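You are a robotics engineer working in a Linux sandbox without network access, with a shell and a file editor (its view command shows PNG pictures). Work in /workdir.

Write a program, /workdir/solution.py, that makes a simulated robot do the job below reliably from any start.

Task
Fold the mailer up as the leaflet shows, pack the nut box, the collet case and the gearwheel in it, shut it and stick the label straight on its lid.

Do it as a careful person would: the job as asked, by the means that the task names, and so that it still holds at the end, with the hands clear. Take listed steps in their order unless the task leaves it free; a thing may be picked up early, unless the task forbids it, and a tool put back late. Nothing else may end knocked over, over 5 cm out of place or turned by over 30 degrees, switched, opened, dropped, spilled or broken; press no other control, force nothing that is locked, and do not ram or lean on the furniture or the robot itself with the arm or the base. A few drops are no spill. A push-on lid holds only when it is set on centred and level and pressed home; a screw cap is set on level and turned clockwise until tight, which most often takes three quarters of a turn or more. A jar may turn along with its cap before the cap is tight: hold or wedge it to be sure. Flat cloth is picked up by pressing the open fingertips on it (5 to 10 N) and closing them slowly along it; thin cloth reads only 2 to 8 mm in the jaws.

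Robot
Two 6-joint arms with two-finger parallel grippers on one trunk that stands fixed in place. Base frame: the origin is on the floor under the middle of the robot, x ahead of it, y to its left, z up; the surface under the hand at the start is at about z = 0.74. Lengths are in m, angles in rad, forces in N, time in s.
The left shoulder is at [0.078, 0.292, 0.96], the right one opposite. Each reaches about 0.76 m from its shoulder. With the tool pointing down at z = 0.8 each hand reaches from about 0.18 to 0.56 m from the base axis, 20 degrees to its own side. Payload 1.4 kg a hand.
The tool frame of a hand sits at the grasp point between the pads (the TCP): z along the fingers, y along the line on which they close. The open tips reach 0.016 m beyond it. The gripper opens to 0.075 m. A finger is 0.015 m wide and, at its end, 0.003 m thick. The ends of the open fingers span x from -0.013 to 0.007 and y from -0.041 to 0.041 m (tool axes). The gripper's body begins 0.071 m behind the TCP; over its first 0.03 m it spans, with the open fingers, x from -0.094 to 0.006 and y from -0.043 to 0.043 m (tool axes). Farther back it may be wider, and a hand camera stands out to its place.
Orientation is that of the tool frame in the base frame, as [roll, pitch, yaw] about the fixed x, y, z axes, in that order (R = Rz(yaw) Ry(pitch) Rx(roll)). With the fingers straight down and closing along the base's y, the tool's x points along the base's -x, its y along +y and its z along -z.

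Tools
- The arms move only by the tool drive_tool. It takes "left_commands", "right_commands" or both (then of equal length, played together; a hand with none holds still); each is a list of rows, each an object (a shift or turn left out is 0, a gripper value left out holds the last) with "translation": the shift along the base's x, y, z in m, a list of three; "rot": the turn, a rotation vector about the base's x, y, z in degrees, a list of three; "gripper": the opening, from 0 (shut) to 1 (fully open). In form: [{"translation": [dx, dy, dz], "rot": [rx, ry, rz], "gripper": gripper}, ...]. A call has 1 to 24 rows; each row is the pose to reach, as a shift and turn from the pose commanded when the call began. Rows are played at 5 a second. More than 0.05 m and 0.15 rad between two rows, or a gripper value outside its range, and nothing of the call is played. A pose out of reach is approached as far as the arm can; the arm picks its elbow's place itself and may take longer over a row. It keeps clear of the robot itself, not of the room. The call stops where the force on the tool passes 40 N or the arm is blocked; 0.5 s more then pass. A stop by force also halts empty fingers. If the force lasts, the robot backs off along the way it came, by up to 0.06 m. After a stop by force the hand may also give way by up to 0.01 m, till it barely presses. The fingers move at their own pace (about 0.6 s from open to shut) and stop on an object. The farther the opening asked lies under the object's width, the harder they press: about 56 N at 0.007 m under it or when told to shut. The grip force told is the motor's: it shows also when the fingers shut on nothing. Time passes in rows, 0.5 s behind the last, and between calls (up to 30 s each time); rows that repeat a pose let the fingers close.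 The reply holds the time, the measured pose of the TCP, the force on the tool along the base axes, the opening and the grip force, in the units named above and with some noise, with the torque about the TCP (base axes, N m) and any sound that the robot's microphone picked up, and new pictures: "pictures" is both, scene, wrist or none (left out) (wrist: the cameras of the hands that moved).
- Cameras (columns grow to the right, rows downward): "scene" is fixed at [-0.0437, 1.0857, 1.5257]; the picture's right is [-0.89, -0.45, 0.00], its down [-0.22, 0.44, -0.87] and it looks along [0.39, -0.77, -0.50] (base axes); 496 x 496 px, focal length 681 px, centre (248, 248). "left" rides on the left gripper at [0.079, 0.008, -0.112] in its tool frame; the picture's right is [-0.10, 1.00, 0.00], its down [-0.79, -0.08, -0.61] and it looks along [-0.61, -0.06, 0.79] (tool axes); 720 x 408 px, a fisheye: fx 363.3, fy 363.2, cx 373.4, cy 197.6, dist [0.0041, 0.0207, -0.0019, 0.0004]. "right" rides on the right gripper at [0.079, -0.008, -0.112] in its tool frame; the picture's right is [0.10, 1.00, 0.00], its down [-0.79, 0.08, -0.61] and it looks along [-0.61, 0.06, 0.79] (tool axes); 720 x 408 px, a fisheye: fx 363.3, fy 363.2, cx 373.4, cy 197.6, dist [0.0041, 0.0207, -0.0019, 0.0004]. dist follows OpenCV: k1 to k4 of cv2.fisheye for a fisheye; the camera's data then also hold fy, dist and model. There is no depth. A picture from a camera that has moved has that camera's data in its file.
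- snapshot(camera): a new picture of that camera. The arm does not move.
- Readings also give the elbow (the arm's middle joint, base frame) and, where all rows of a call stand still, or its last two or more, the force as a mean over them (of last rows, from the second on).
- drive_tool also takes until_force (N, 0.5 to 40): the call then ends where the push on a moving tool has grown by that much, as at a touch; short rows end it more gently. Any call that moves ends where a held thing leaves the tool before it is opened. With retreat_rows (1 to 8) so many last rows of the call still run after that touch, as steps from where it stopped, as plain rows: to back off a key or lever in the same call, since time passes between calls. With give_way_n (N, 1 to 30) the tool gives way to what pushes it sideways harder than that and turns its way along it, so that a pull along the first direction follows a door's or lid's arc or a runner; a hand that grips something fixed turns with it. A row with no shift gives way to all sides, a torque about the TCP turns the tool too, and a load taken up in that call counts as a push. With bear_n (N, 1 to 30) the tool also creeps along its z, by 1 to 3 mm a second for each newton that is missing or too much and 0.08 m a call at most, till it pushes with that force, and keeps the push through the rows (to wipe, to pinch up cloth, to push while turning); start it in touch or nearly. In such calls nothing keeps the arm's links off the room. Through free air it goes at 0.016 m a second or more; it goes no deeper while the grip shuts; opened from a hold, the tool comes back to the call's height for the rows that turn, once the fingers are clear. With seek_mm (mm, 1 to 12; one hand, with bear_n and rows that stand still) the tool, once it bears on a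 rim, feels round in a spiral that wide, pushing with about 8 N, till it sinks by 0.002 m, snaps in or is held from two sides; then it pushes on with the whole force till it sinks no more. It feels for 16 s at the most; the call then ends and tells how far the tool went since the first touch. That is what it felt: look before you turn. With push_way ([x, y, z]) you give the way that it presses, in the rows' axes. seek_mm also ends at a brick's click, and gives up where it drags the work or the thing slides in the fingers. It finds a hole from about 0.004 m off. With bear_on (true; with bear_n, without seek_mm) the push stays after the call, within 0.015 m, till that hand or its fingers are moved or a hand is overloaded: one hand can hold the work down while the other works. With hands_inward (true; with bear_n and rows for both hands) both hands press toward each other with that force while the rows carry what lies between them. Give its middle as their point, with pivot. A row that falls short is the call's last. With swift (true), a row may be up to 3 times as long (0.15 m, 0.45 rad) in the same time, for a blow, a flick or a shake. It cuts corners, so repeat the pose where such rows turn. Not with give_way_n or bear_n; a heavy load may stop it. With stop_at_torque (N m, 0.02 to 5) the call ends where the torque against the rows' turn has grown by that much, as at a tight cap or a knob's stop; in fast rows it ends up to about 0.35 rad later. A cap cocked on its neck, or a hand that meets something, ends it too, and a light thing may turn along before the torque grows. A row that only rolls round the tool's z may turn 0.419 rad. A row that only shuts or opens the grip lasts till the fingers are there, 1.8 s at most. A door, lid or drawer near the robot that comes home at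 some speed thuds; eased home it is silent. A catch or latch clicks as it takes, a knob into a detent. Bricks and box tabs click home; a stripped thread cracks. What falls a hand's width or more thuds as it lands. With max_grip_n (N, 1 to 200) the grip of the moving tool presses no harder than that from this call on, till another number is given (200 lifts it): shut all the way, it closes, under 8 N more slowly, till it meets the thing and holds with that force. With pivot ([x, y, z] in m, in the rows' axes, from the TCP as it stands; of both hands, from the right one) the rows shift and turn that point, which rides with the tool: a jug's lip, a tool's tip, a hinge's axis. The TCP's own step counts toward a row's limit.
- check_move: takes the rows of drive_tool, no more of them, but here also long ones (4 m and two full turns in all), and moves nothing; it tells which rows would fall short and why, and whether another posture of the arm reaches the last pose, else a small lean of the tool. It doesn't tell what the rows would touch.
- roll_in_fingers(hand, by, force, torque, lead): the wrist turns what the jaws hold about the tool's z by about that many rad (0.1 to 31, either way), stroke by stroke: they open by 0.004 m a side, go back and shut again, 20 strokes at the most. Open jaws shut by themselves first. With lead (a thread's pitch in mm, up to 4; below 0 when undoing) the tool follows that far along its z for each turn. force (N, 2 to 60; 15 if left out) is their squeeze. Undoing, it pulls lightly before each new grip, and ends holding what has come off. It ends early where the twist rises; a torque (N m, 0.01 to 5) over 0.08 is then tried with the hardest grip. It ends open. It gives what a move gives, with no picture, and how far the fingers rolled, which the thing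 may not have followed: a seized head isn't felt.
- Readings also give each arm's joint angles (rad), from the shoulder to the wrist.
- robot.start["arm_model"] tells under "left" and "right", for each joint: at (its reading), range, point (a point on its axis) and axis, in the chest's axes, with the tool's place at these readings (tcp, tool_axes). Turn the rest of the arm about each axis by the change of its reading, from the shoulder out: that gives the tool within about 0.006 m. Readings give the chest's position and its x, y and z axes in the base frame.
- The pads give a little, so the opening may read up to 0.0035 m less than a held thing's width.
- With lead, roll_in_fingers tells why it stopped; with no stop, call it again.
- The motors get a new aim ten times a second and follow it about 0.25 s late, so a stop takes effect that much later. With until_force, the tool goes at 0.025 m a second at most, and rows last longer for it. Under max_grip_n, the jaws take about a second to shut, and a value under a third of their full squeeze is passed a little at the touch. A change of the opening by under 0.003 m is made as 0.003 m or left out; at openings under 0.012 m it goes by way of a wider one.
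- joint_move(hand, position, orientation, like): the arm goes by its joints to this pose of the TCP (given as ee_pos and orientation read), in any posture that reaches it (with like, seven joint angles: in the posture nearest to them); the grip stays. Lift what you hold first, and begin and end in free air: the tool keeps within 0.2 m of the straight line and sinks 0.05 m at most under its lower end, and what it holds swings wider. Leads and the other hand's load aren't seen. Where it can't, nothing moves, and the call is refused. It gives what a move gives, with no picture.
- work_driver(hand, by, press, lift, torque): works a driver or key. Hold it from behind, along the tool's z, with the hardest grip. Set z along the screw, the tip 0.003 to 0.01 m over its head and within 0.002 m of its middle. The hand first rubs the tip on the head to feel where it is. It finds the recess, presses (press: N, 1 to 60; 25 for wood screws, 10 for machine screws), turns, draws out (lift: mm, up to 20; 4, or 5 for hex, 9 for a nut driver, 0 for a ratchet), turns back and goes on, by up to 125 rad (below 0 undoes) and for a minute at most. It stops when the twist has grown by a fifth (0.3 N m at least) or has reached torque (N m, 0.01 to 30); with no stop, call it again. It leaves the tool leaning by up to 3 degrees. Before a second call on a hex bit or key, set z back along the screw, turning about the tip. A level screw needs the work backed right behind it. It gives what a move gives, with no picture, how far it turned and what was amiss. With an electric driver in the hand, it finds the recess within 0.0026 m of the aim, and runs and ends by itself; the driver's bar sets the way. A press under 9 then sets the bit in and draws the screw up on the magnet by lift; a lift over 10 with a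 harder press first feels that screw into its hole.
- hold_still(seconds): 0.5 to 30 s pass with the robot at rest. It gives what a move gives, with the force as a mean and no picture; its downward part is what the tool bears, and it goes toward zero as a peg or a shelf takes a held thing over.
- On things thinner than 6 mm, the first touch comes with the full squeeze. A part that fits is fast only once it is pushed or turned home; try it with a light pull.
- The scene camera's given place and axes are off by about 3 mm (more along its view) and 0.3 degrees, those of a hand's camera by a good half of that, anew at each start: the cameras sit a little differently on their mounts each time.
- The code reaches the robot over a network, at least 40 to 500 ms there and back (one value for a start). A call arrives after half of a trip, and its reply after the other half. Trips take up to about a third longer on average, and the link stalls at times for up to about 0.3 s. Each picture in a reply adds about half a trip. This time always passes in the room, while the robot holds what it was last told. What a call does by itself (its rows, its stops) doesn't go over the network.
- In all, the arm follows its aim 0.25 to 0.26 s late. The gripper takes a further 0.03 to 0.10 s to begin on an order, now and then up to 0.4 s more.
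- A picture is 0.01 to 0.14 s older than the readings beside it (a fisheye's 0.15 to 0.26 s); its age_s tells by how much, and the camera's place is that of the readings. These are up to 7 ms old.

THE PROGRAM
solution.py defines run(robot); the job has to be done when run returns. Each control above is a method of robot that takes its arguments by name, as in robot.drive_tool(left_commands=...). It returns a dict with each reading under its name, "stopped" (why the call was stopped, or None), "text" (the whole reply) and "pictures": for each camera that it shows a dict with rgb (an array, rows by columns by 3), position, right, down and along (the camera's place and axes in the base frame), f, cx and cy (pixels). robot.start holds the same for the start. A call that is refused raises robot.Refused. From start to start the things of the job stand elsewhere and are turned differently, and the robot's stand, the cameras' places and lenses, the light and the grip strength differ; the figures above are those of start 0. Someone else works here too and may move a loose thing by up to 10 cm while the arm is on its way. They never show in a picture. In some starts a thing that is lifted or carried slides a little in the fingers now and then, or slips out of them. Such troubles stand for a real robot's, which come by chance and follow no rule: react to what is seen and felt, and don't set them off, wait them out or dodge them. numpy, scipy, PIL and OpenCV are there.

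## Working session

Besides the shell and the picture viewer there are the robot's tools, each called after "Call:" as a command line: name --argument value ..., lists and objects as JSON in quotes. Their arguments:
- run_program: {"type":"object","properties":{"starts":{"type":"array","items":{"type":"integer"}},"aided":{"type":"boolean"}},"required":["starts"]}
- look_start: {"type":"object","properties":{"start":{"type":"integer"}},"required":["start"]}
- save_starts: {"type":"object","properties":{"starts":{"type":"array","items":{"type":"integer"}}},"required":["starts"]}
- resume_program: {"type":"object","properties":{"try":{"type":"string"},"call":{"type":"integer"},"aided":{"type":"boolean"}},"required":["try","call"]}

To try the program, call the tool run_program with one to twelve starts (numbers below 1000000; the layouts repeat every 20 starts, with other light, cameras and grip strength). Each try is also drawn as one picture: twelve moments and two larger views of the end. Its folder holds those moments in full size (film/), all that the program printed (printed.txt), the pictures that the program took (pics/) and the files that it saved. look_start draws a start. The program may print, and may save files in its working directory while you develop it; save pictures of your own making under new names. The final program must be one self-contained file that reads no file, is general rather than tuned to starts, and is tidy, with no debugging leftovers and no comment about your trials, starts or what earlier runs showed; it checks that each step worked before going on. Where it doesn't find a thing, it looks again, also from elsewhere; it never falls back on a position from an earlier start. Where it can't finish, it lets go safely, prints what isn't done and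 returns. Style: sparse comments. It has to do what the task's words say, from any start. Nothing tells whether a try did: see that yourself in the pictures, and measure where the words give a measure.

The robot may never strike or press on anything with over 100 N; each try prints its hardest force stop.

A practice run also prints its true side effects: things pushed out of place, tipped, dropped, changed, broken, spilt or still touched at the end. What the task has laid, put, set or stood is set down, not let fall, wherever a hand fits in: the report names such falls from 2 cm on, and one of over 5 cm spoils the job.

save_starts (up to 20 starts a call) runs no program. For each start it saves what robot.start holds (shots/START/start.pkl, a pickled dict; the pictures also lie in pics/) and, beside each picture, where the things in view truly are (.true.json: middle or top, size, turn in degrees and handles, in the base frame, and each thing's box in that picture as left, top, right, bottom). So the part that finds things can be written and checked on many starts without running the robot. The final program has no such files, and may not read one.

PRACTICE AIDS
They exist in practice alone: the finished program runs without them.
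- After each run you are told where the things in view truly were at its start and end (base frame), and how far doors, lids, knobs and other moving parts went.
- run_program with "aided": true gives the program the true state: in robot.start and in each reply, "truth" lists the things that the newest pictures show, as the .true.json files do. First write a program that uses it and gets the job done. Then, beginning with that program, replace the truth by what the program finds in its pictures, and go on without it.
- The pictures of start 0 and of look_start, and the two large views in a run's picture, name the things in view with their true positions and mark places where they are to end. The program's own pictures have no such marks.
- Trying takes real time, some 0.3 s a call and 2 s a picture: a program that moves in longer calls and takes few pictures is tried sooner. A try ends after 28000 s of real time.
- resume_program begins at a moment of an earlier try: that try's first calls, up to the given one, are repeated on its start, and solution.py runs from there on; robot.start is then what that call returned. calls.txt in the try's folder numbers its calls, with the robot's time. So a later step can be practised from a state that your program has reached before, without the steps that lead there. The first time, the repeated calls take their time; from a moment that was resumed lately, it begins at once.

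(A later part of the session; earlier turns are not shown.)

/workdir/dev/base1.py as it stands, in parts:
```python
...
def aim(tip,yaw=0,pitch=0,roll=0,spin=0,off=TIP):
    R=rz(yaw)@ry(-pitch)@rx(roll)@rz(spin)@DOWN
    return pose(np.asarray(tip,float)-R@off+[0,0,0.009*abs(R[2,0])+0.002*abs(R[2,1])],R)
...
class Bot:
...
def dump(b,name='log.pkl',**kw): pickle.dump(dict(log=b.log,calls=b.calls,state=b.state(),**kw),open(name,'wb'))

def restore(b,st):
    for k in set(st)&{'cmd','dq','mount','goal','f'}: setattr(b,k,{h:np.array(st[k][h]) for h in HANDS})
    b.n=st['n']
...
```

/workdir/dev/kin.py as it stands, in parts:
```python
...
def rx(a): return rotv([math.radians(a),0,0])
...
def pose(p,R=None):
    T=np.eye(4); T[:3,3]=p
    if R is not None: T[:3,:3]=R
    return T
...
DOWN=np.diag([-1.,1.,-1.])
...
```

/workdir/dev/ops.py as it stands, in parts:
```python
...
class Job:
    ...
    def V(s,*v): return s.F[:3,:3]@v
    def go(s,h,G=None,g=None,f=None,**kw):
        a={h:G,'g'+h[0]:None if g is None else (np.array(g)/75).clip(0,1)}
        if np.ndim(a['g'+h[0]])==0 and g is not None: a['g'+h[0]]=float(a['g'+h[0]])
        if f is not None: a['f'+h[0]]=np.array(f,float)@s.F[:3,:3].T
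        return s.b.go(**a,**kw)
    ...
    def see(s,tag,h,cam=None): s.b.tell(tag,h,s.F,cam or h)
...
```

```bash
cd /workdir/dev
cat > e6.py <<'E'
def run(robot):
    b=Bot(robot); restore(b,CP); j=Job(b,CP['F']); h='right'
    for G in(aim([0.47,-0.28,0.86],0,25),aim([0.47,-0.28,0.82],0,70),aim([0.52,-0.20,0.86],-45,35),aim([0.5,-0.38,0.84],45,45)):
        b.go(right=G,hold=2,pictures='wrist')
    b.go(right=aim([0.35,-0.25,0.9],0,0))
    def P(h,y,z,x=0):
        sg=SIDE[h]; R=rx(sg*6)@DOWN; return j.P(h,(x,sg*y,z),R,np.array([-3,-sg*39,16]))
    b.go(left=[P('left',70,50),P('left',70,6)],right=[P('right',70,50),P('right',70,6)],gl=1,gr=1,hold=1)
    b.go(left=P('left',70,3),right=P('right',70,3),fl=(0,0,-4),fr=(0,0,-4),hold=2); j.see('on','left'); j.see('on','right')
    b.go(left=P('left',77,3),right=P('right',77,3),fl=j.V(0,3,-4),fr=j.V(0,-3,-4),hold=3,ramp=3); j.see('slide','left'); j.see('slide','right')
    b.go(left=P('left',77,0),right=P('right',77,0),fl=j.V(0,5,-3),fr=j.V(0,-5,-3),hold=3,ramp=3); j.see('slide','left'); j.see('slide','right')
    j.F=pose([0.345,-0.06,0.74])
    b.go(left=P('left',77,0),right=P('right',77,0),step=0.008,hold=3); j.see('moved','left'); j.see('moved','right')
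    b.go(left=P('left',77,0),right=P('right',77,0),fl=(0,0,0),fr=(0,0,0),hold=2); b.go(left=P('left',77,50),right=P('right',77,50),hold=2); j.see('up','left')
    dump(b)
E
./mk ../runs/006_start9/cp_cal.pkl e6.py
```

```text
(no output)
```

Call:
resume_program --try "006_start9" --call 12 --aided true

```text
start 9: the program ran to its end; ended at 57 s after 21 calls; force stops 0; side effects: none; picture: runs/031_start9/film.png
truly, at the start (base frame, m): mailer middle [0.38, -0.086, 0.741], turned -84.0 degrees; nut box middle [0.446, 0.284, 0.748], turned 22.0 degrees; mailer inside top [0.384, -0.085, 0.743], turned -84.0 degrees; collet case middle [0.367, 0.377, 0.748], turned -94.0 degrees; gearwheel middle [0.304, 0.219, 0.748], turned -131.0 degrees; label middle [0.56, -0.28, 0.806], turned -90.0 degrees; mailer left inner wall middle [0.36, 0.1, 0.741], turned to -0.0 degrees (shut 90.0, open 0.0); mailer front wall middle [0.296, -0.095, 0.741], turned to 0.0 degrees (shut 90.0, open 0.0); mailer left wall top middle [0.364, 0.065, 0.741], turned to -0.0 degrees (shut 90.0, open 0.0); mailer left front ear middle [0.287, 0.007, 0.741], turned to -0.0 degrees (shut 90.0, open 0.0); mailer left outer wall middle [0.367, 0.03, 0.741], turned to -0.0 degrees (shut 90.0, open 0.0); mailer right front ear middle [0.308, -0.197, 0.741], turned to -0.0 degrees (shut 90.0, open 0.0); mailer left back ear middle [0.451, 0.025, 0.741], turned to 0.0 degrees (shut 90.0, open 0.0); mailer right outer wall middle [0.392, -0.201, 0.741], turned to -0.0 degrees (shut 90.0, open 0.0); mailer back wall middle [0.463, -0.077, 0.741], turned to -0.0 degrees (shut 90.0, open 0.0); leaflet middle [0.634, 0.293, 0.873], turned -91.0 degrees
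truly, at the end (base frame, m): mailer middle [0.361, -0.06, 0.742], turned -86.0 degrees; nut box middle [0.446, 0.284, 0.748], turned 22.0 degrees; mailer inside top [0.365, -0.06, 0.743], turned -86.0 degrees; collet case middle [0.367, 0.377, 0.748], turned -94.0 degrees; gearwheel middle [0.304, 0.219, 0.748], turned -131.0 degrees; mailer left outer wall middle [0.352, 0.056, 0.742], turned to 0.0 degrees (shut 90.0, open 0.0); mailer left wall top middle [0.349, 0.091, 0.742], turned to 0.0 degrees (shut 90.0, open 0.0); mailer right outer wall middle [0.37, -0.176, 0.742], turned to 0.0 degrees (shut 90.0, open 0.0); mailer right wall top middle [0.373, -0.211, 0.742], turned to 0.0 degrees (shut 90.0, open 0.0); mailer right front ear middle [0.287, -0.169, 0.742], turned to 0.0 degrees (shut 90.0, open 0.0); mailer left inner wall middle [0.346, 0.126, 0.742], turned to 0.0 degrees (shut 90.0, open 0.0); mailer left front ear middle [0.271, 0.036, 0.742], turned to 0.0 degrees (shut 90.0, open 0.0); mailer right inner wall middle [0.375, -0.246, 0.742], turned to 0.0 degrees (shut 90.0, open 0.0); mailer left back ear middle [0.435, 0.049, 0.742], turned to 0.0 degrees (shut 90.0, open 0.0); mailer right back ear middle [0.451, -0.156, 0.742], turned to 0.0 degrees (shut 90.0, open 0.0); mailer front wall middle [0.278, -0.066, 0.742], turned to 0.0 degrees (shut 90.0, open 0.0)
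truly, parts that move: mailer left inner wall turns from 90 (shut) to 0 (open) degrees: -0 at the start, -0 to -0 on the way, 0 at the end; mailer front wall turns from 90 (shut) to 0 (open) degrees: 0 at the start, 0 to 0 on the way, 0 at the end; mailer left wall top turns from 90 (shut) to 0 (open) degrees: -0 at the start, -0 to -0 on the way, 0 at the end; mailer left front ear turns from 90 (shut) to 0 (open) degrees: -0 at the start, -0 to -0 on the way, 0 at the end; mailer left outer wall turns from 90 (shut) to 0 (open) degrees: -0 at the start, -0 to -0 on the way, 0 at the end; mailer right front ear turns from 90 (shut) to 0 (open) degrees: -0 at the start, -0 to -0 on the way, 0 at the end; mailer left back ear turns from 90 (shut) to 0 (open) degrees: 0 at the start, 0 to 0 on the way, 0 at the end; mailer right outer wall turns from 90 (shut) to 0 (open) degrees: -0 at the start, -0 to -0 on the way, 0 at the end
on n=20 tip [  0.4 109.1   9.9] lag [-0.4 -0.3 -3. ] F [ 0.  -0.3 -5.2] op 75.0 g 0.1 rot [ 0.  -0.1 -0. ] | M [0.38, -0.086, 0.741] -84.0 0
on n=21 tip [  -0.3 -110.5    4.1] lag [0.3 1.6 2.8] F [-0.1  0.2 -2.4] op 75.0 g 0.1 rot [-0.4 -0.1  0.1] | M [0.38, -0.086, 0.741] -84.0 0
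slide n=23 tip [  0.2 113.9   9.2] lag [-0.2  1.8 -2.4] F [ 0.1  3.  -4.8] op 75.0 g 0.1 rot [-0.2 -0.2  0. ] | M [0.38, -0.086, 0.741] -84.0 0
slide n=24 tip [  -0.6 -121.3    4.4] lag [0.6 5.2 2.4] F [-0.2 -2.1 -2.6] op 75.0 g 0.1 rot [-1.2  0.  -0.1] | M [0.38, -0.086, 0.741] -84.0 0
slide n=26 tip [ -1.  122.6   7.1] lag [ 0.8 -6.5 -3.4] F [ 0.1  4.  -4.6] op 75.0 g 0.1 rot [1.  0.6 0.2] | M [0.379, -0.084, 0.742] -84.0 0
slide n=27 tip [  -1.4 -129.     5.5] lag [ 1.3 12.4 -1.7] F [-0.2 -2.4 -3.7] op 75.0 g 0.1 rot [-2.7  0.2 -0.3] | M [0.379, -0.084, 0.742] -84.0 0
moved n=29 tip [ 12.  112.1   5.9] lag [-11.4   3.6  -2.3] F [-1.7  4.8 -3.9] op 75.0 g 0.3 rot [-0.6 -2.2  1.2] | M [0.368, -0.068, 0.741] -86.0 0
moved n=30 tip [  19.9 -140.2    7.3] lag [-18.7  23.   -3.8] F [-2.6  0.5 -4.8] op 75.0 g 0.1 rot [-5.2 -4.2 -0.4] | M [0.368, -0.068, 0.741] -86.0 0
up n=33 tip [ -0.1 117.7  51. ] lag [ 0.2 -1.8  2.9] F [-0.1 -0.1  1.3] op 75.0 g 0.0 rot [ 0.6 -0.1  0. ] | M [0.361, -0.06, 0.742] -86.0 0
```

```bash
cd /workdir; ls; ls dev; ls runs | tail -5; ls runs/031_start9 runs/031_start9/pics
```

```text
__pycache__
dev
pics
runs
shots
solution.py
start0
v
an1.py
an2.py
an3.py
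an4.py
an5.py
an6.py
arm.py
base0.py
base1.py
box.py
cam.py
clear.py
cp.py
e1.py
e2.py
e3.py
e4.py
e5.py
e6.py
e7.py
flat.py
kin.py
lay.py
m.py
mk
ops.py
pr
tools.py
029_start13
029_start17
029_start5
030_start17
031_start9
runs/031_start9:
calls.txt
film
film.png
log.pkl
pics
printed.txt
solution.py

runs/031_start9/pics:
019_right.json
019_right.png
020_right.json
020_right.png
022_right.json
022_right.png
023_right.json
023_right.png
029_left.json
029_left.png
030_right.json
030_right.png
032_left.json
032_left.png
033_right.json
033_right.png
035_left.json
035_left.png
036_right.json
036_right.png
039_left.json
039_left.png
040_right.json
040_right.png
043_left.json
043_left.png
```

```bash
cd /workdir/dev; cat kin.py cam.py box.py base1.py ops.py mk pr
```

```text
import numpy as np, cv2, math
from scipy.spatial.transform import Rotation as Rot

def rotv(v): return Rot.from_rotvec(np.asarray(v,float)).as_matrix()
def logr(R): return Rot.from_matrix(R).as_rotvec()
def rx(a): return rotv([math.radians(a),0,0])
def ry(a): return rotv([0,math.radians(a),0])
def rz(a): return rotv([0,0,math.radians(a)])
def pose(p,R=None):
    T=np.eye(4); T[:3,3]=p
    if R is not None: T[:3,:3]=R
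    return T
def inv(T): return pose(-T[:3,:3].T@T[:3,3],T[:3,:3].T)
DOWN=np.diag([-1.,1.,-1.])
J=[0,1,3,4,5,6]
class Chain:
    def __init__(s,m,chest):
        s.q0=np.array(m['at'])[J]; s.lim=np.array(m['range'])[J]
        s.pt=np.array(m['point'])[J]+chest; s.ax=np.array(m['axis'])[J]
        s.ax/=np.linalg.norm(s.ax,axis=1)[:,None]
        s.T0=pose(np.array(m['tcp'])+chest,Rot.from_matrix(np.array(m['tool_axes']).T).as_matrix())
    def fk(s,q,full=False):
        T=np.eye(4); P=[];A=[]
        for i in range(6):
            P.append(T[:3,:3]@s.pt[i]+T[:3,3]); A.append(T[:3,:3]@s.ax[i])
            R=cv2.Rodrigues(s.ax[i]*(q[i]-s.q0[i]))[0]
            T=T@pose(s.pt[i]-R@s.pt[i],R)
        T=T@s.T0
        return (T,np.array(P),np.array(A)) if full else T
    def jac(s,q):
        T,P,A=s.fk(q,True)
        return T,np.vstack([np.cross(A,T[:3,3]-P).T,A.T])
    def ik(s,G,q,n=40):
        q=np.array(q,float)
        for _ in range(n):
            T,Jm=s.jac(q)
            e=np.r_[G[:3,3]-T[:3,3],0.2*cv2.Rodrigues(G[:3,:3]@T[:3,:3].T)[0].ravel()]
            if np.linalg.norm(e)<1e-5: break
            Jm[3:]*=0.2
            dq=np.linalg.solve(Jm.T@Jm+1e-5*np.eye(6),Jm.T@e)
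            q=np.clip(q+dq/max(1,np.abs(dq).max()/0.4),s.lim[:,0],s.lim[:,1])
        return q,np.linalg.norm(e)
def cam_pose(p):
    R=np.array([p['right'],p['down'],p['along']],float).T
    u,_,vt=np.linalg.svd(R)
    return pose(p['position'],u@vt)
def project(p,X,C):
    Y=(np.asarray(X,float)-C[:3,3])@C[:3,:3]
    if p.get('model')=='fisheye':
        r=np.hypot(Y[...,0],Y[...,1])+1e-12; t=np.arctan2(r,Y[...,2]); k=p['dist']; t2=t*t
        d=t*(1+t2*(k[0]+t2*(k[1]+t2*(k[2]+t2*k[3]))))/r
        return np.stack([p['cx']+p['f']*d*Y[...,0],p['cy']+p['fy']*d*Y[...,1]],-1)
    z=np.maximum(Y[...,2],1e-3)
    return np.stack([p['cx']+p['f']*Y[...,0]/z,p['cy']+p['f']*Y[...,1]/z],-1)
def rays(p,uv,C):
    uv=np.asarray(uv,float)
    x=(uv[...,0]-p['cx'])/p['f']; y=(uv[...,1]-p['cy'])/p.get('fy',p['f'])
    if p.get('model')=='fisheye':
        d=np.hypot(x,y)+1e-12; t=d.copy(); k=p['dist']
        for _ in range(8):
            t2=t*t; t=d/(1+t2*(k[0]+t2*(k[1]+t2*(k[2]+t2*k[3]))))
        v=np.stack([np.sin(t)*x/d,np.sin(t)*y/d,np.cos(t)],-1)
    else:
        v=np.stack([x,y,np.ones_like(x)],-1); v/=np.linalg.norm(v,axis=-1,keepdims=True)
    return v@C[:3,:3].T
def on_plane(p,uv,C,z):
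    v=rays(p,uv,C); return C[:3,3]+v*((z-C[2,3])/v[...,2])[...,None]
def top_view(p,C,F,x0,x1,y0,y1,res):
    X,Y=np.meshgrid(np.arange(x1,x0,-res),np.arange(y1,y0,-res),indexing='ij')
    P=np.stack([X,Y,0*X],-1)@F[:3,:3].T+F[:3,3]
    uv=project(p,P,C).astype(np.float32)
    return cv2.remap(p['rgb'],uv[...,0],uv[...,1],cv2.INTER_CUBIC)
CARD=3.0
def _panels():
    def full(h): return h+[(x,-y) for x,y in h[::-1] if y]
    notch=[(-116.5+10*math.cos(a),10*math.sin(a)) for a in np.radians([0,30,60,90])]
    P={'base':(None,(0,0),(1,0),full([(-51.5,83.2),(51.5,83.2)])),
       'front':('base',(-51.5,0),(-1,0),full(notch+[(-116.5,80),(-51.5,80)])),
       'back':('base',(51.5,0),(1,0),full([(51.5,80),(116.5,80)])),
       'lid':('back',(116.5,0),(1,0),full([(116.5,72.5),(215.5,72.5)])),
       'flap':('lid',(215.5,0),(1,0),full([(215.5,68),(258,68),(266,65),(272,59),(275,50)]))}
    ear=[(54.5,80),(54.5,125),(57,128),(99,128),(112,105),(114.5,80)]
    for n,s in(('L',1),('R',-1)):
        for name,parent,y,poly in(
            ('front ear','front',80,[(-x,y) for x,y in ear]),('back ear','back',80,ear),
            ('outer','base',83.2,[(-53,83.2),(-53,148.3),(53,148.3),(53,83.2)]),
            ('top','outer'+n,148.3,[(-49,148.3),(-49,155.1),(49,155.1),(49,148.3)]),
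            ('inner','top'+n,155.1,[(-49,155.1),(-46.5,218.1),(-9,218.1),(-9,221),(9,221),(9,218.1),(46.5,218.1),(49,155.1)]),
            ('wing','lid',72.5,[(118.5,72.5),(121,83),(128,97),(141,113),(157,125),(165,128),(190,128),(209,72.5)])):
            P[name+n]=(parent,(0,s*y),(0,s),[(x,s*y) for x,y in poly])
    return {k:(p,np.r_[h,CARD/2]/1e3,np.array([d[1],-d[0],0.]),np.c_[np.array(poly,float),np.full(len(poly),CARD/2)]/1e3) for k,(p,h,d,poly) in P.items()}
PANELS=_panels()
def frames(F,folds):
    T={}
    for k,(parent,h,ax,_) in PANELS.items():
        if parent is None: T[k]=F; continue
        a=folds.get(k,0)
        if a:
            R=cv2.Rodrigues(ax*math.radians(a))[0]; T[k]=T[parent]@pose(h-R@h,R)
        else: T[k]=T[parent]
    return T
def apply(T,P): return np.asarray(P,float)@T[:3,:3].T+T[:3,3]
import json,pickle,time
from scipy.optimize import least_squares
np.set_printoptions(suppress=True,precision=4,linewidth=200)
KP=np.array([80,80,80,10,10,10.])
TIP=np.array([-0.003,0,0.016])
HANDS=('left','right')
def aim(tip,yaw=0,pitch=0,roll=0,spin=0,off=TIP):
    R=rz(yaw)@ry(-pitch)@rx(roll)@rz(spin)@DOWN
    return pose(np.asarray(tip,float)-R@off+[0,0,0.009*abs(R[2,0])+0.002*abs(R[2,1])],R)
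def lerp(A,B,u): return pose(A[:3,3]+(B[:3,3]-A[:3,3])*u,rotv(logr(B[:3,:3]@A[:3,:3].T)*u)@A[:3,:3])
def steps(A,B,step,turn): return max(1,math.ceil(max(np.linalg.norm(B[:3,3]-A[:3,3])/step,np.linalg.norm(logr(B[:3,:3]@A[:3,:3].T))/turn)-1e-6))
class Bot:
    def __init__(s,robot):
        s.r=robot; s.last=robot.start
        s.ch={h:Chain(ARM[h],np.array([0,0,0.96])) for h in HANDS}
        s.cmd={h:s.read(h) for h in HANDS}
        s.dq={h:np.zeros(6) for h in HANDS}; s.mount={h:np.eye(4) for h in HANDS}
        s.goal=dict(s.cmd); s.f={h:np.zeros(3) for h in HANDS}; s.at={h:TIP for h in HANDS}; s.log=[]; s.n=0; s.calls=[]
    def q(s,h,r=None): return np.array((r or s.last)[h+'_joint angles'])[J]
    def read(s,h,r=None):
        r=r or s.last
        return pose(r[h+'_ee_pos'],Rot.from_euler('xyz',r[h+'_orientation']).as_matrix())
    def true(s,h,r=None):
        q=s.q(h,r); return s.ch[h].fk(q+s.dq[h])@inv(s.ch[h].fk(q))@s.read(h,r)
    def tip(s,h): T=s.true(h); return T[:3,3]+T[:3,:3]@TIP-[0,0,0.009*abs(T[2,0])+0.002*abs(T[2,1])]
    def cam(s,h,r):
        if h=='scene': return cam_pose(r['pictures'][h])
        return s.true(h,r)@inv(s.read(h,r))@cam_pose(r['pictures'][h])@s.mount[h]
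    def tocmd(s,h,G,q,f):
        q,e=s.ch[h].ik(G,q)
        if e>2e-3: print('  unreachable',h,G[:3,3],round(e,4),q)
        T,Jm=s.ch[h].jac(q)
        bend=Jm.T@np.r_[f,np.cross(T[:3,:3]@s.at[h],f)]/KP
        return s.ch[h].fk(q-s.dq[h]+bend)@inv(T)@G,q
    def go(s,left=None,right=None,gl=None,gr=None,step=0.03,turn=0.12,hold=0,**kw):
        G={'left':left,'right':right}; g={'left':gl,'right':gr}
        hs=[h for h in G if G[h] is not None or g[h] is not None]
        W={h:[s.goal[h]]+([s.goal[h]] if G[h] is None else G[h] if isinstance(G[h],list) else [G[h]]) for h in hs}
        m=max(len(w) for w in W.values()); P={h:[] for h in hs}
        for h in hs: W[h]+=[W[h][-1]]*(m-len(W[h]))
        for i in range(m-1):
            n=max(1,max(int(math.ceil(max(np.linalg.norm(W[h][i+1][:3,3]-W[h][i][:3,3])/step,np.linalg.norm(logr(W[h][i+1][:3,:3]@W[h][i][:3,:3].T))/turn)-1e-6)) for h in hs))
            for h in hs: P[h]+=[lerp(W[h][i],W[h][i+1],k/n) for k in range(1,n+1)]
        for h in hs: P[h]+=[P[h][-1]]*hold
        return s.path(P,g,**kw)
    def path(s,P,g={},pictures=None,fl=None,fr=None,ramp=None,**kw):
        n=len(next(iter(P.values()))); f0=dict(s.f); f1={h:s.f[h] if f is None else np.array(f,float) for h,f in zip(HANDS,(fl,fr))}; ramp=ramp or n
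        rows=[]; q={h:s.q(h) for h in P}; prev=dict(s.cmd)
        for k in range(n):
            T={}
            for h in P:
                s.f[h]=f1[h][min(k,len(f1[h])-1)] if f1[h].ndim==2 else f0[h]+(f1[h]-f0[h])*min(1,(k+1)/ramp)
                T[h],q[h]=s.tocmd(h,P[h][k],q[h],s.f[h]); s.goal[h]=P[h][k]
            m=max(steps(prev[h],T[h],0.045,0.14) for h in P)
            rows+=[{h:(lerp(prev[h],T[h],i/m),None if g.get(h) is None else float(g[h] if np.isscalar(g[h]) else g[h][min(k,len(g[h])-1)])) for h in P} for i in range(1,m+1)]; prev=T
        for i in range(0,len(rows),24):
            a={}
            for h in P:
                A=s.cmd[h]; a[h+'_commands']=[]
                for r in rows[i:i+24]:
                    T,o=r[h]; row={'translation':(T[:3,3]-A[:3,3]).tolist(),'rot':np.degrees(logr(T[:3,:3]@A[:3,:3].T)).tolist()}
                    if o is not None: row['gripper']=o
                    a[h+'_commands'].append(row)
                s.cmd[h]=T
            if pictures and i+24>=len(rows): a['pictures']=pictures
            s.last=s.r.drive_tool(**a,**kw); s.n+=1
            extra=[l for l in s.last['text'].split('\n') if l.split(':')[0] not in s.r.start and 'mean force' not in l and 'allow a turn' not in l]
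            s.calls.append((a,kw,{k:v for k,v in s.last.items() if k!='pictures'},dict(s.cmd)))
            if extra: print('  TEXT',s.n,extra)
            short=[h for h in P if any(l.startswith(h+' hand') for l in extra)]
            if s.last['stopped'] or short:
                if s.last['stopped']: print('  STOP',s.last['stopped'])
                for h in P: s.cmd[h]=s.read(h); s.goal[h]=s.true(h); s.f[h]=np.zeros(3)
                break
        if pictures: s.keep(s.last)
        return s.last
    def push(s,h):
        q=s.ch[h].ik(s.read(h),s.q(h))[0]; tau=KP*(s.ch[h].ik(s.cmd[h],q)[0]-q); T,Jm=s.ch[h].jac(q)
        A=(Jm[:3]+np.cross(Jm[3:].T,T[:3,:3]@s.at[h]).T).T; w=1/np.array([.3,.3,.3,.06,.06,.06])
        return np.linalg.lstsq(A*w[:,None],tau*w,rcond=None)[0]
    def keep(s,r):
        s.log.append({'truth':r.get('truth'),'T':{h:s.true(h) for h in HANDS},'pics':{c:dict(p,C=s.cam(c,r)) for c,p in r['pictures'].items()},'r':{k:v for k,v in r.items() if k!='pictures'}})
    def snap(s,c):
        r=s.r.snapshot(camera=c); s.n+=1; s.last=dict(s.last,**r); s.keep(s.last); return s.last
    def state(s):
        return dict(cmd=s.cmd,dq=s.dq,mount=s.mount,goal=s.goal,f=s.f,n=s.n)
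    def tell(s,tag,h=None,F=np.eye(4),cam=None):
        if cam: s.snap(cam)
        o=f'{tag} n={s.n}'
        for k in([h] if h else []):
            o+=f" tip {np.round(1e3*(inv(F)@np.r_[s.tip(k),1])[:3],1)} lag {np.round(1e3*F[:3,:3].T@(s.goal[k][:3,3]-s.true(k)[:3,3]),1)} F {np.round(F[:3,:3].T@s.push(k),1)} op {s.last[k+'_opening']*1e3:.1f} g {s.last[k+'_gripper_force']} rot {np.round(np.degrees(F[:3,:3].T@logr(s.true(k)[:3,:3]@s.goal[k][:3,:3].T)),1)}"
        if cam:
            for t in s.last.get('truth',[]):
                if t['name']=='mailer': o+=f" | M {t['centre']} {t['yaw']} {t['tilt']}"
                if 'now' in t and abs(t['now'])>0.5: o+=f" | {''.join(w[0] for w in t['name'].split()[1:])} {t['now']:.0f}"
        print(o)
def true_frame(truth):
    m=[t for t in truth if t['name']=='mailer'][0]
    return pose([m['centre'][0],m['centre'][1],0.74],rz(m['yaw']+90))
def calibrate(b,F):
    c=F[:3,3]; D={h:[] for h in HANDS}; F2=F@pose([0,0,0.0025])
    for h,o,sg in(('left','right',1),('right','left',-1)):
        b.go(**{o:pose([0.27,-sg*0.38,0.97],DOWN)})
        for dx,dy,z,yaw,p in[(-0.08,0.03,0.87,0,0),(-0.09,0.0,0.79,-30,20),(0,0.06,0.80,-80,15),(-0.03,0.12,0.84,-20,0)]:
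            r=b.go(**{h:aim([c[0]+dx,c[1]+sg*dy,z],sg*yaw,p)},hold=2,pictures='wrist'); p=r['pictures'][h]
            C,res,ok,uv,Hs=fit_flat(p,cam_pose(p),F2); D[h].append((b.q(h),b.read(h),inv(b.read(h))@cam_pose(p),C))
        b.go(**{h:aim([c[0]-0.03,c[1]+sg*0.15,0.9])})
    def res(x):
        o=[x[24:26]/0.001,x[26:]/0.006]; E=F@pose([x[24],x[25],0],rotv([0,0,x[26]]))@inv(F)
        for i,h in enumerate(HANDS):
            y=x[12*i:12*i+12]; o+=[y[:6]/0.03,y[6:9]/0.0012,y[9:]/0.002]
            for q,T,M,C in D[h]:
                Tt=b.ch[h].fk(q+y[:6])@inv(b.ch[h].fk(q))@T; Tm=E@C@inv(M@pose(y[6:9],rotv(y[9:])))
                o+=[(Tm[:3,3]-Tt[:3,3])*1e3,np.degrees(logr(Tm[:3,:3]@Tt[:3,:3].T))*4]
        return np.concatenate(o)
    f=least_squares(res,np.zeros(27),x_scale=1e-2); x=f.x; print('cal cost',f.cost,x[24:])
    for i,h in enumerate(HANDS):
        y=x[12*i:12*i+12]; b.dq[h]=y[:6]; b.mount[h]=pose(y[6:9],rotv(y[9:])); b.goal[h]=b.true(h)
    return F@pose([x[24],x[25],0],rotv([0,0,x[26]]))
def dump(b,name='log.pkl',**kw): pickle.dump(dict(log=b.log,calls=b.calls,state=b.state(),**kw),open(name,'wb'))

def restore(b,st):
    for k in set(st)&{'cmd','dq','mount','goal','f'}: setattr(b,k,{h:np.array(st[k][h]) for h in HANDS})
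    b.n=st['n']
def checkpoint(b,name,**kw):
    pickle.dump(dict(b.state(),**kw),open(f'cp_{name}.pkl','wb')); print('CHECKPOINT',name,b.n)
OTHER={'left':'right','right':'left'}; SIDE={'left':1,'right':-1}
def truth_frame(truth):
    m=[t for t in truth if t['name']=='mailer']
    if not m: return None
    m=m[0]; return pose([m['centre'][0],m['centre'][1],0.74],rz(m['yaw']+90))
class Job:
    def __init__(s,b,F): s.b=b; s.F=F
    def A(s,x,y,z,*a,**k): return s.F@aim(np.array([x,y,z])/1e3,*a,**k)
    def V(s,*v): return s.F[:3,:3]@v
    def go(s,h,G=None,g=None,f=None,**kw):
        a={h:G,'g'+h[0]:None if g is None else (np.array(g)/75).clip(0,1)}
        if np.ndim(a['g'+h[0]])==0 and g is not None: a['g'+h[0]]=float(a['g'+h[0]])
        if f is not None: a['f'+h[0]]=np.array(f,float)@s.F[:3,:3].T
        return s.b.go(**a,**kw)
    def op(s,h): return s.b.last[h+'_opening']*1e3
    def see(s,tag,h,cam=None): s.b.tell(tag,h,s.F,cam or h)
    def locate(s,cam):
        s.b.snap(cam); F=truth_frame(s.b.last['truth'])
        if F is not None: s.F=F
        print('F',s.F[:2,3],round(math.degrees(logr(s.F[:3,:3])[2]),1),F is not None)
    def lift(s,h,a,az,sg,length,top,back=6,gap=6,press=20,wait=8):
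        b=s.b
        def P(xa,za,tilt,op,w=1):
            R=rz(az)@ry(-tilt)@rz(sg*90)@DOWN; t=np.array([-0.003,-np.sign((rz(az).T@R[:,1])[0])*op/2e3,0.016]); b.at[h]=t*[1,w,1]
            return s.F@pose((np.r_[a,za]+rz(az)@[xa,0,0])/1e3-R@t,R)
        o=min(75,length+back+gap)
        s.go(h,P(-back,40,-3,o),o,hold=2); s.go(h,P(-back,8,-3,o),hold=1)
        s.go(h,P(-back,3,-3,o,0),f=(0,0,-3),hold=1)
        s.go(h,P(-back+1,3,-3,o,0.6),f=(0,0,-press),hold=3,ramp=3); s.see('press',h)
        s.go(h,g=0,hold=5,max_grip_n=6); s.see('sq',h); o=s.op(h)
        q=b.q(h); t1=-3
        for t in range(0,top+1,2):
            q,e=b.ch[h].ik(P(1,3,t,o),q)
            if e>5e-4 or np.minimum(q-b.dq[h]-b.ch[h].lim[:,0],b.ch[h].lim[:,1]-q+b.dq[h]).min()<0.1: break
            t1=t
        s.go(h,[P(1,3,t,o) for t in np.linspace(-3,t1,14)],hold=1,turn=0.07); s.wait(wait); s.see(f'tilt {t1}',h)
        s.go(h,g=75,hold=1)
        s.go(h,P(-4,3,t1-5,75),f=(0,0,0),hold=1)
        s.go(h,[P(-4,20,t1-12,75),P(-10,70,t1/4,75)],hold=1); s.see('off',h)
    def press(s,h,x,y,az,pitch,force=20,spin=0):
        s.b.at[h]=TIP
        s.go(h,[s.A(x,y,90,az,pitch,0,spin),s.A(x,y,10,az,pitch,0,spin)],0,hold=1,max_grip_n=30)
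        s.go(h,s.A(x,y,3,az,pitch,0,spin),f=(0,0,-force),hold=3,ramp=4); s.see('hold',h)
    def release(s,h,up=0.09):
        b=s.b; s.go(h,f=(0,0,0),G=b.goal[h],hold=2); s.go(h,pose([0,0,up])@b.goal[h],hold=1)
    def P(s,h,p,R,t):
        s.b.at[h]=np.array(t)/1e3; return s.F@pose((np.array(p,float)-R@t)/1e3,R)
    def arc(s,h,W,T,A,f,tol=0.002,tries=4):
        b=s.b
        for k in range(tries):
            s.go(h,[W(a) for a in A],f=[f*T(a) for a in A],hold=2); A=A[-1:]
            lag=(apply(b.goal[h],b.at[h])-apply(b.true(h),b.at[h]))@s.V(*T(A[0]))
            f=min(f+max(lag,-0.005)*150,8)
            if lag<tol: break
        return f
    def wait(s,t):
        s.b.last=dict(s.b.last,**s.b.r.hold_still(seconds=t)); s.b.n+=1
#!/bin/bash
# mk [cp.pkl] files...
cd /workdir/dev
if [[ $1 == *.pkl ]]; then python3 -c "
import pickle,base64;print('import pickle,base64\nCP=pickle.loads(base64.b64decode(%r))'%base64.b64encode(open('$1','rb').read()))" > cp.py; shift; else echo > cp.py; fi
cat kin.py cam.py flat.py arm.py box.py base1.py ops.py cp.py "$@" > ../solution.py; python3 -m py_compile ../solution.py
#!/bin/bash
# short view of the newest run's print-out
d=$(ls -d /workdir/runs/*/ | tail -1); echo $d; sed 's/ rot \[[^]]*\]//; s/  */ /g; s/\[ /[/g' $d/printed.txt
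```

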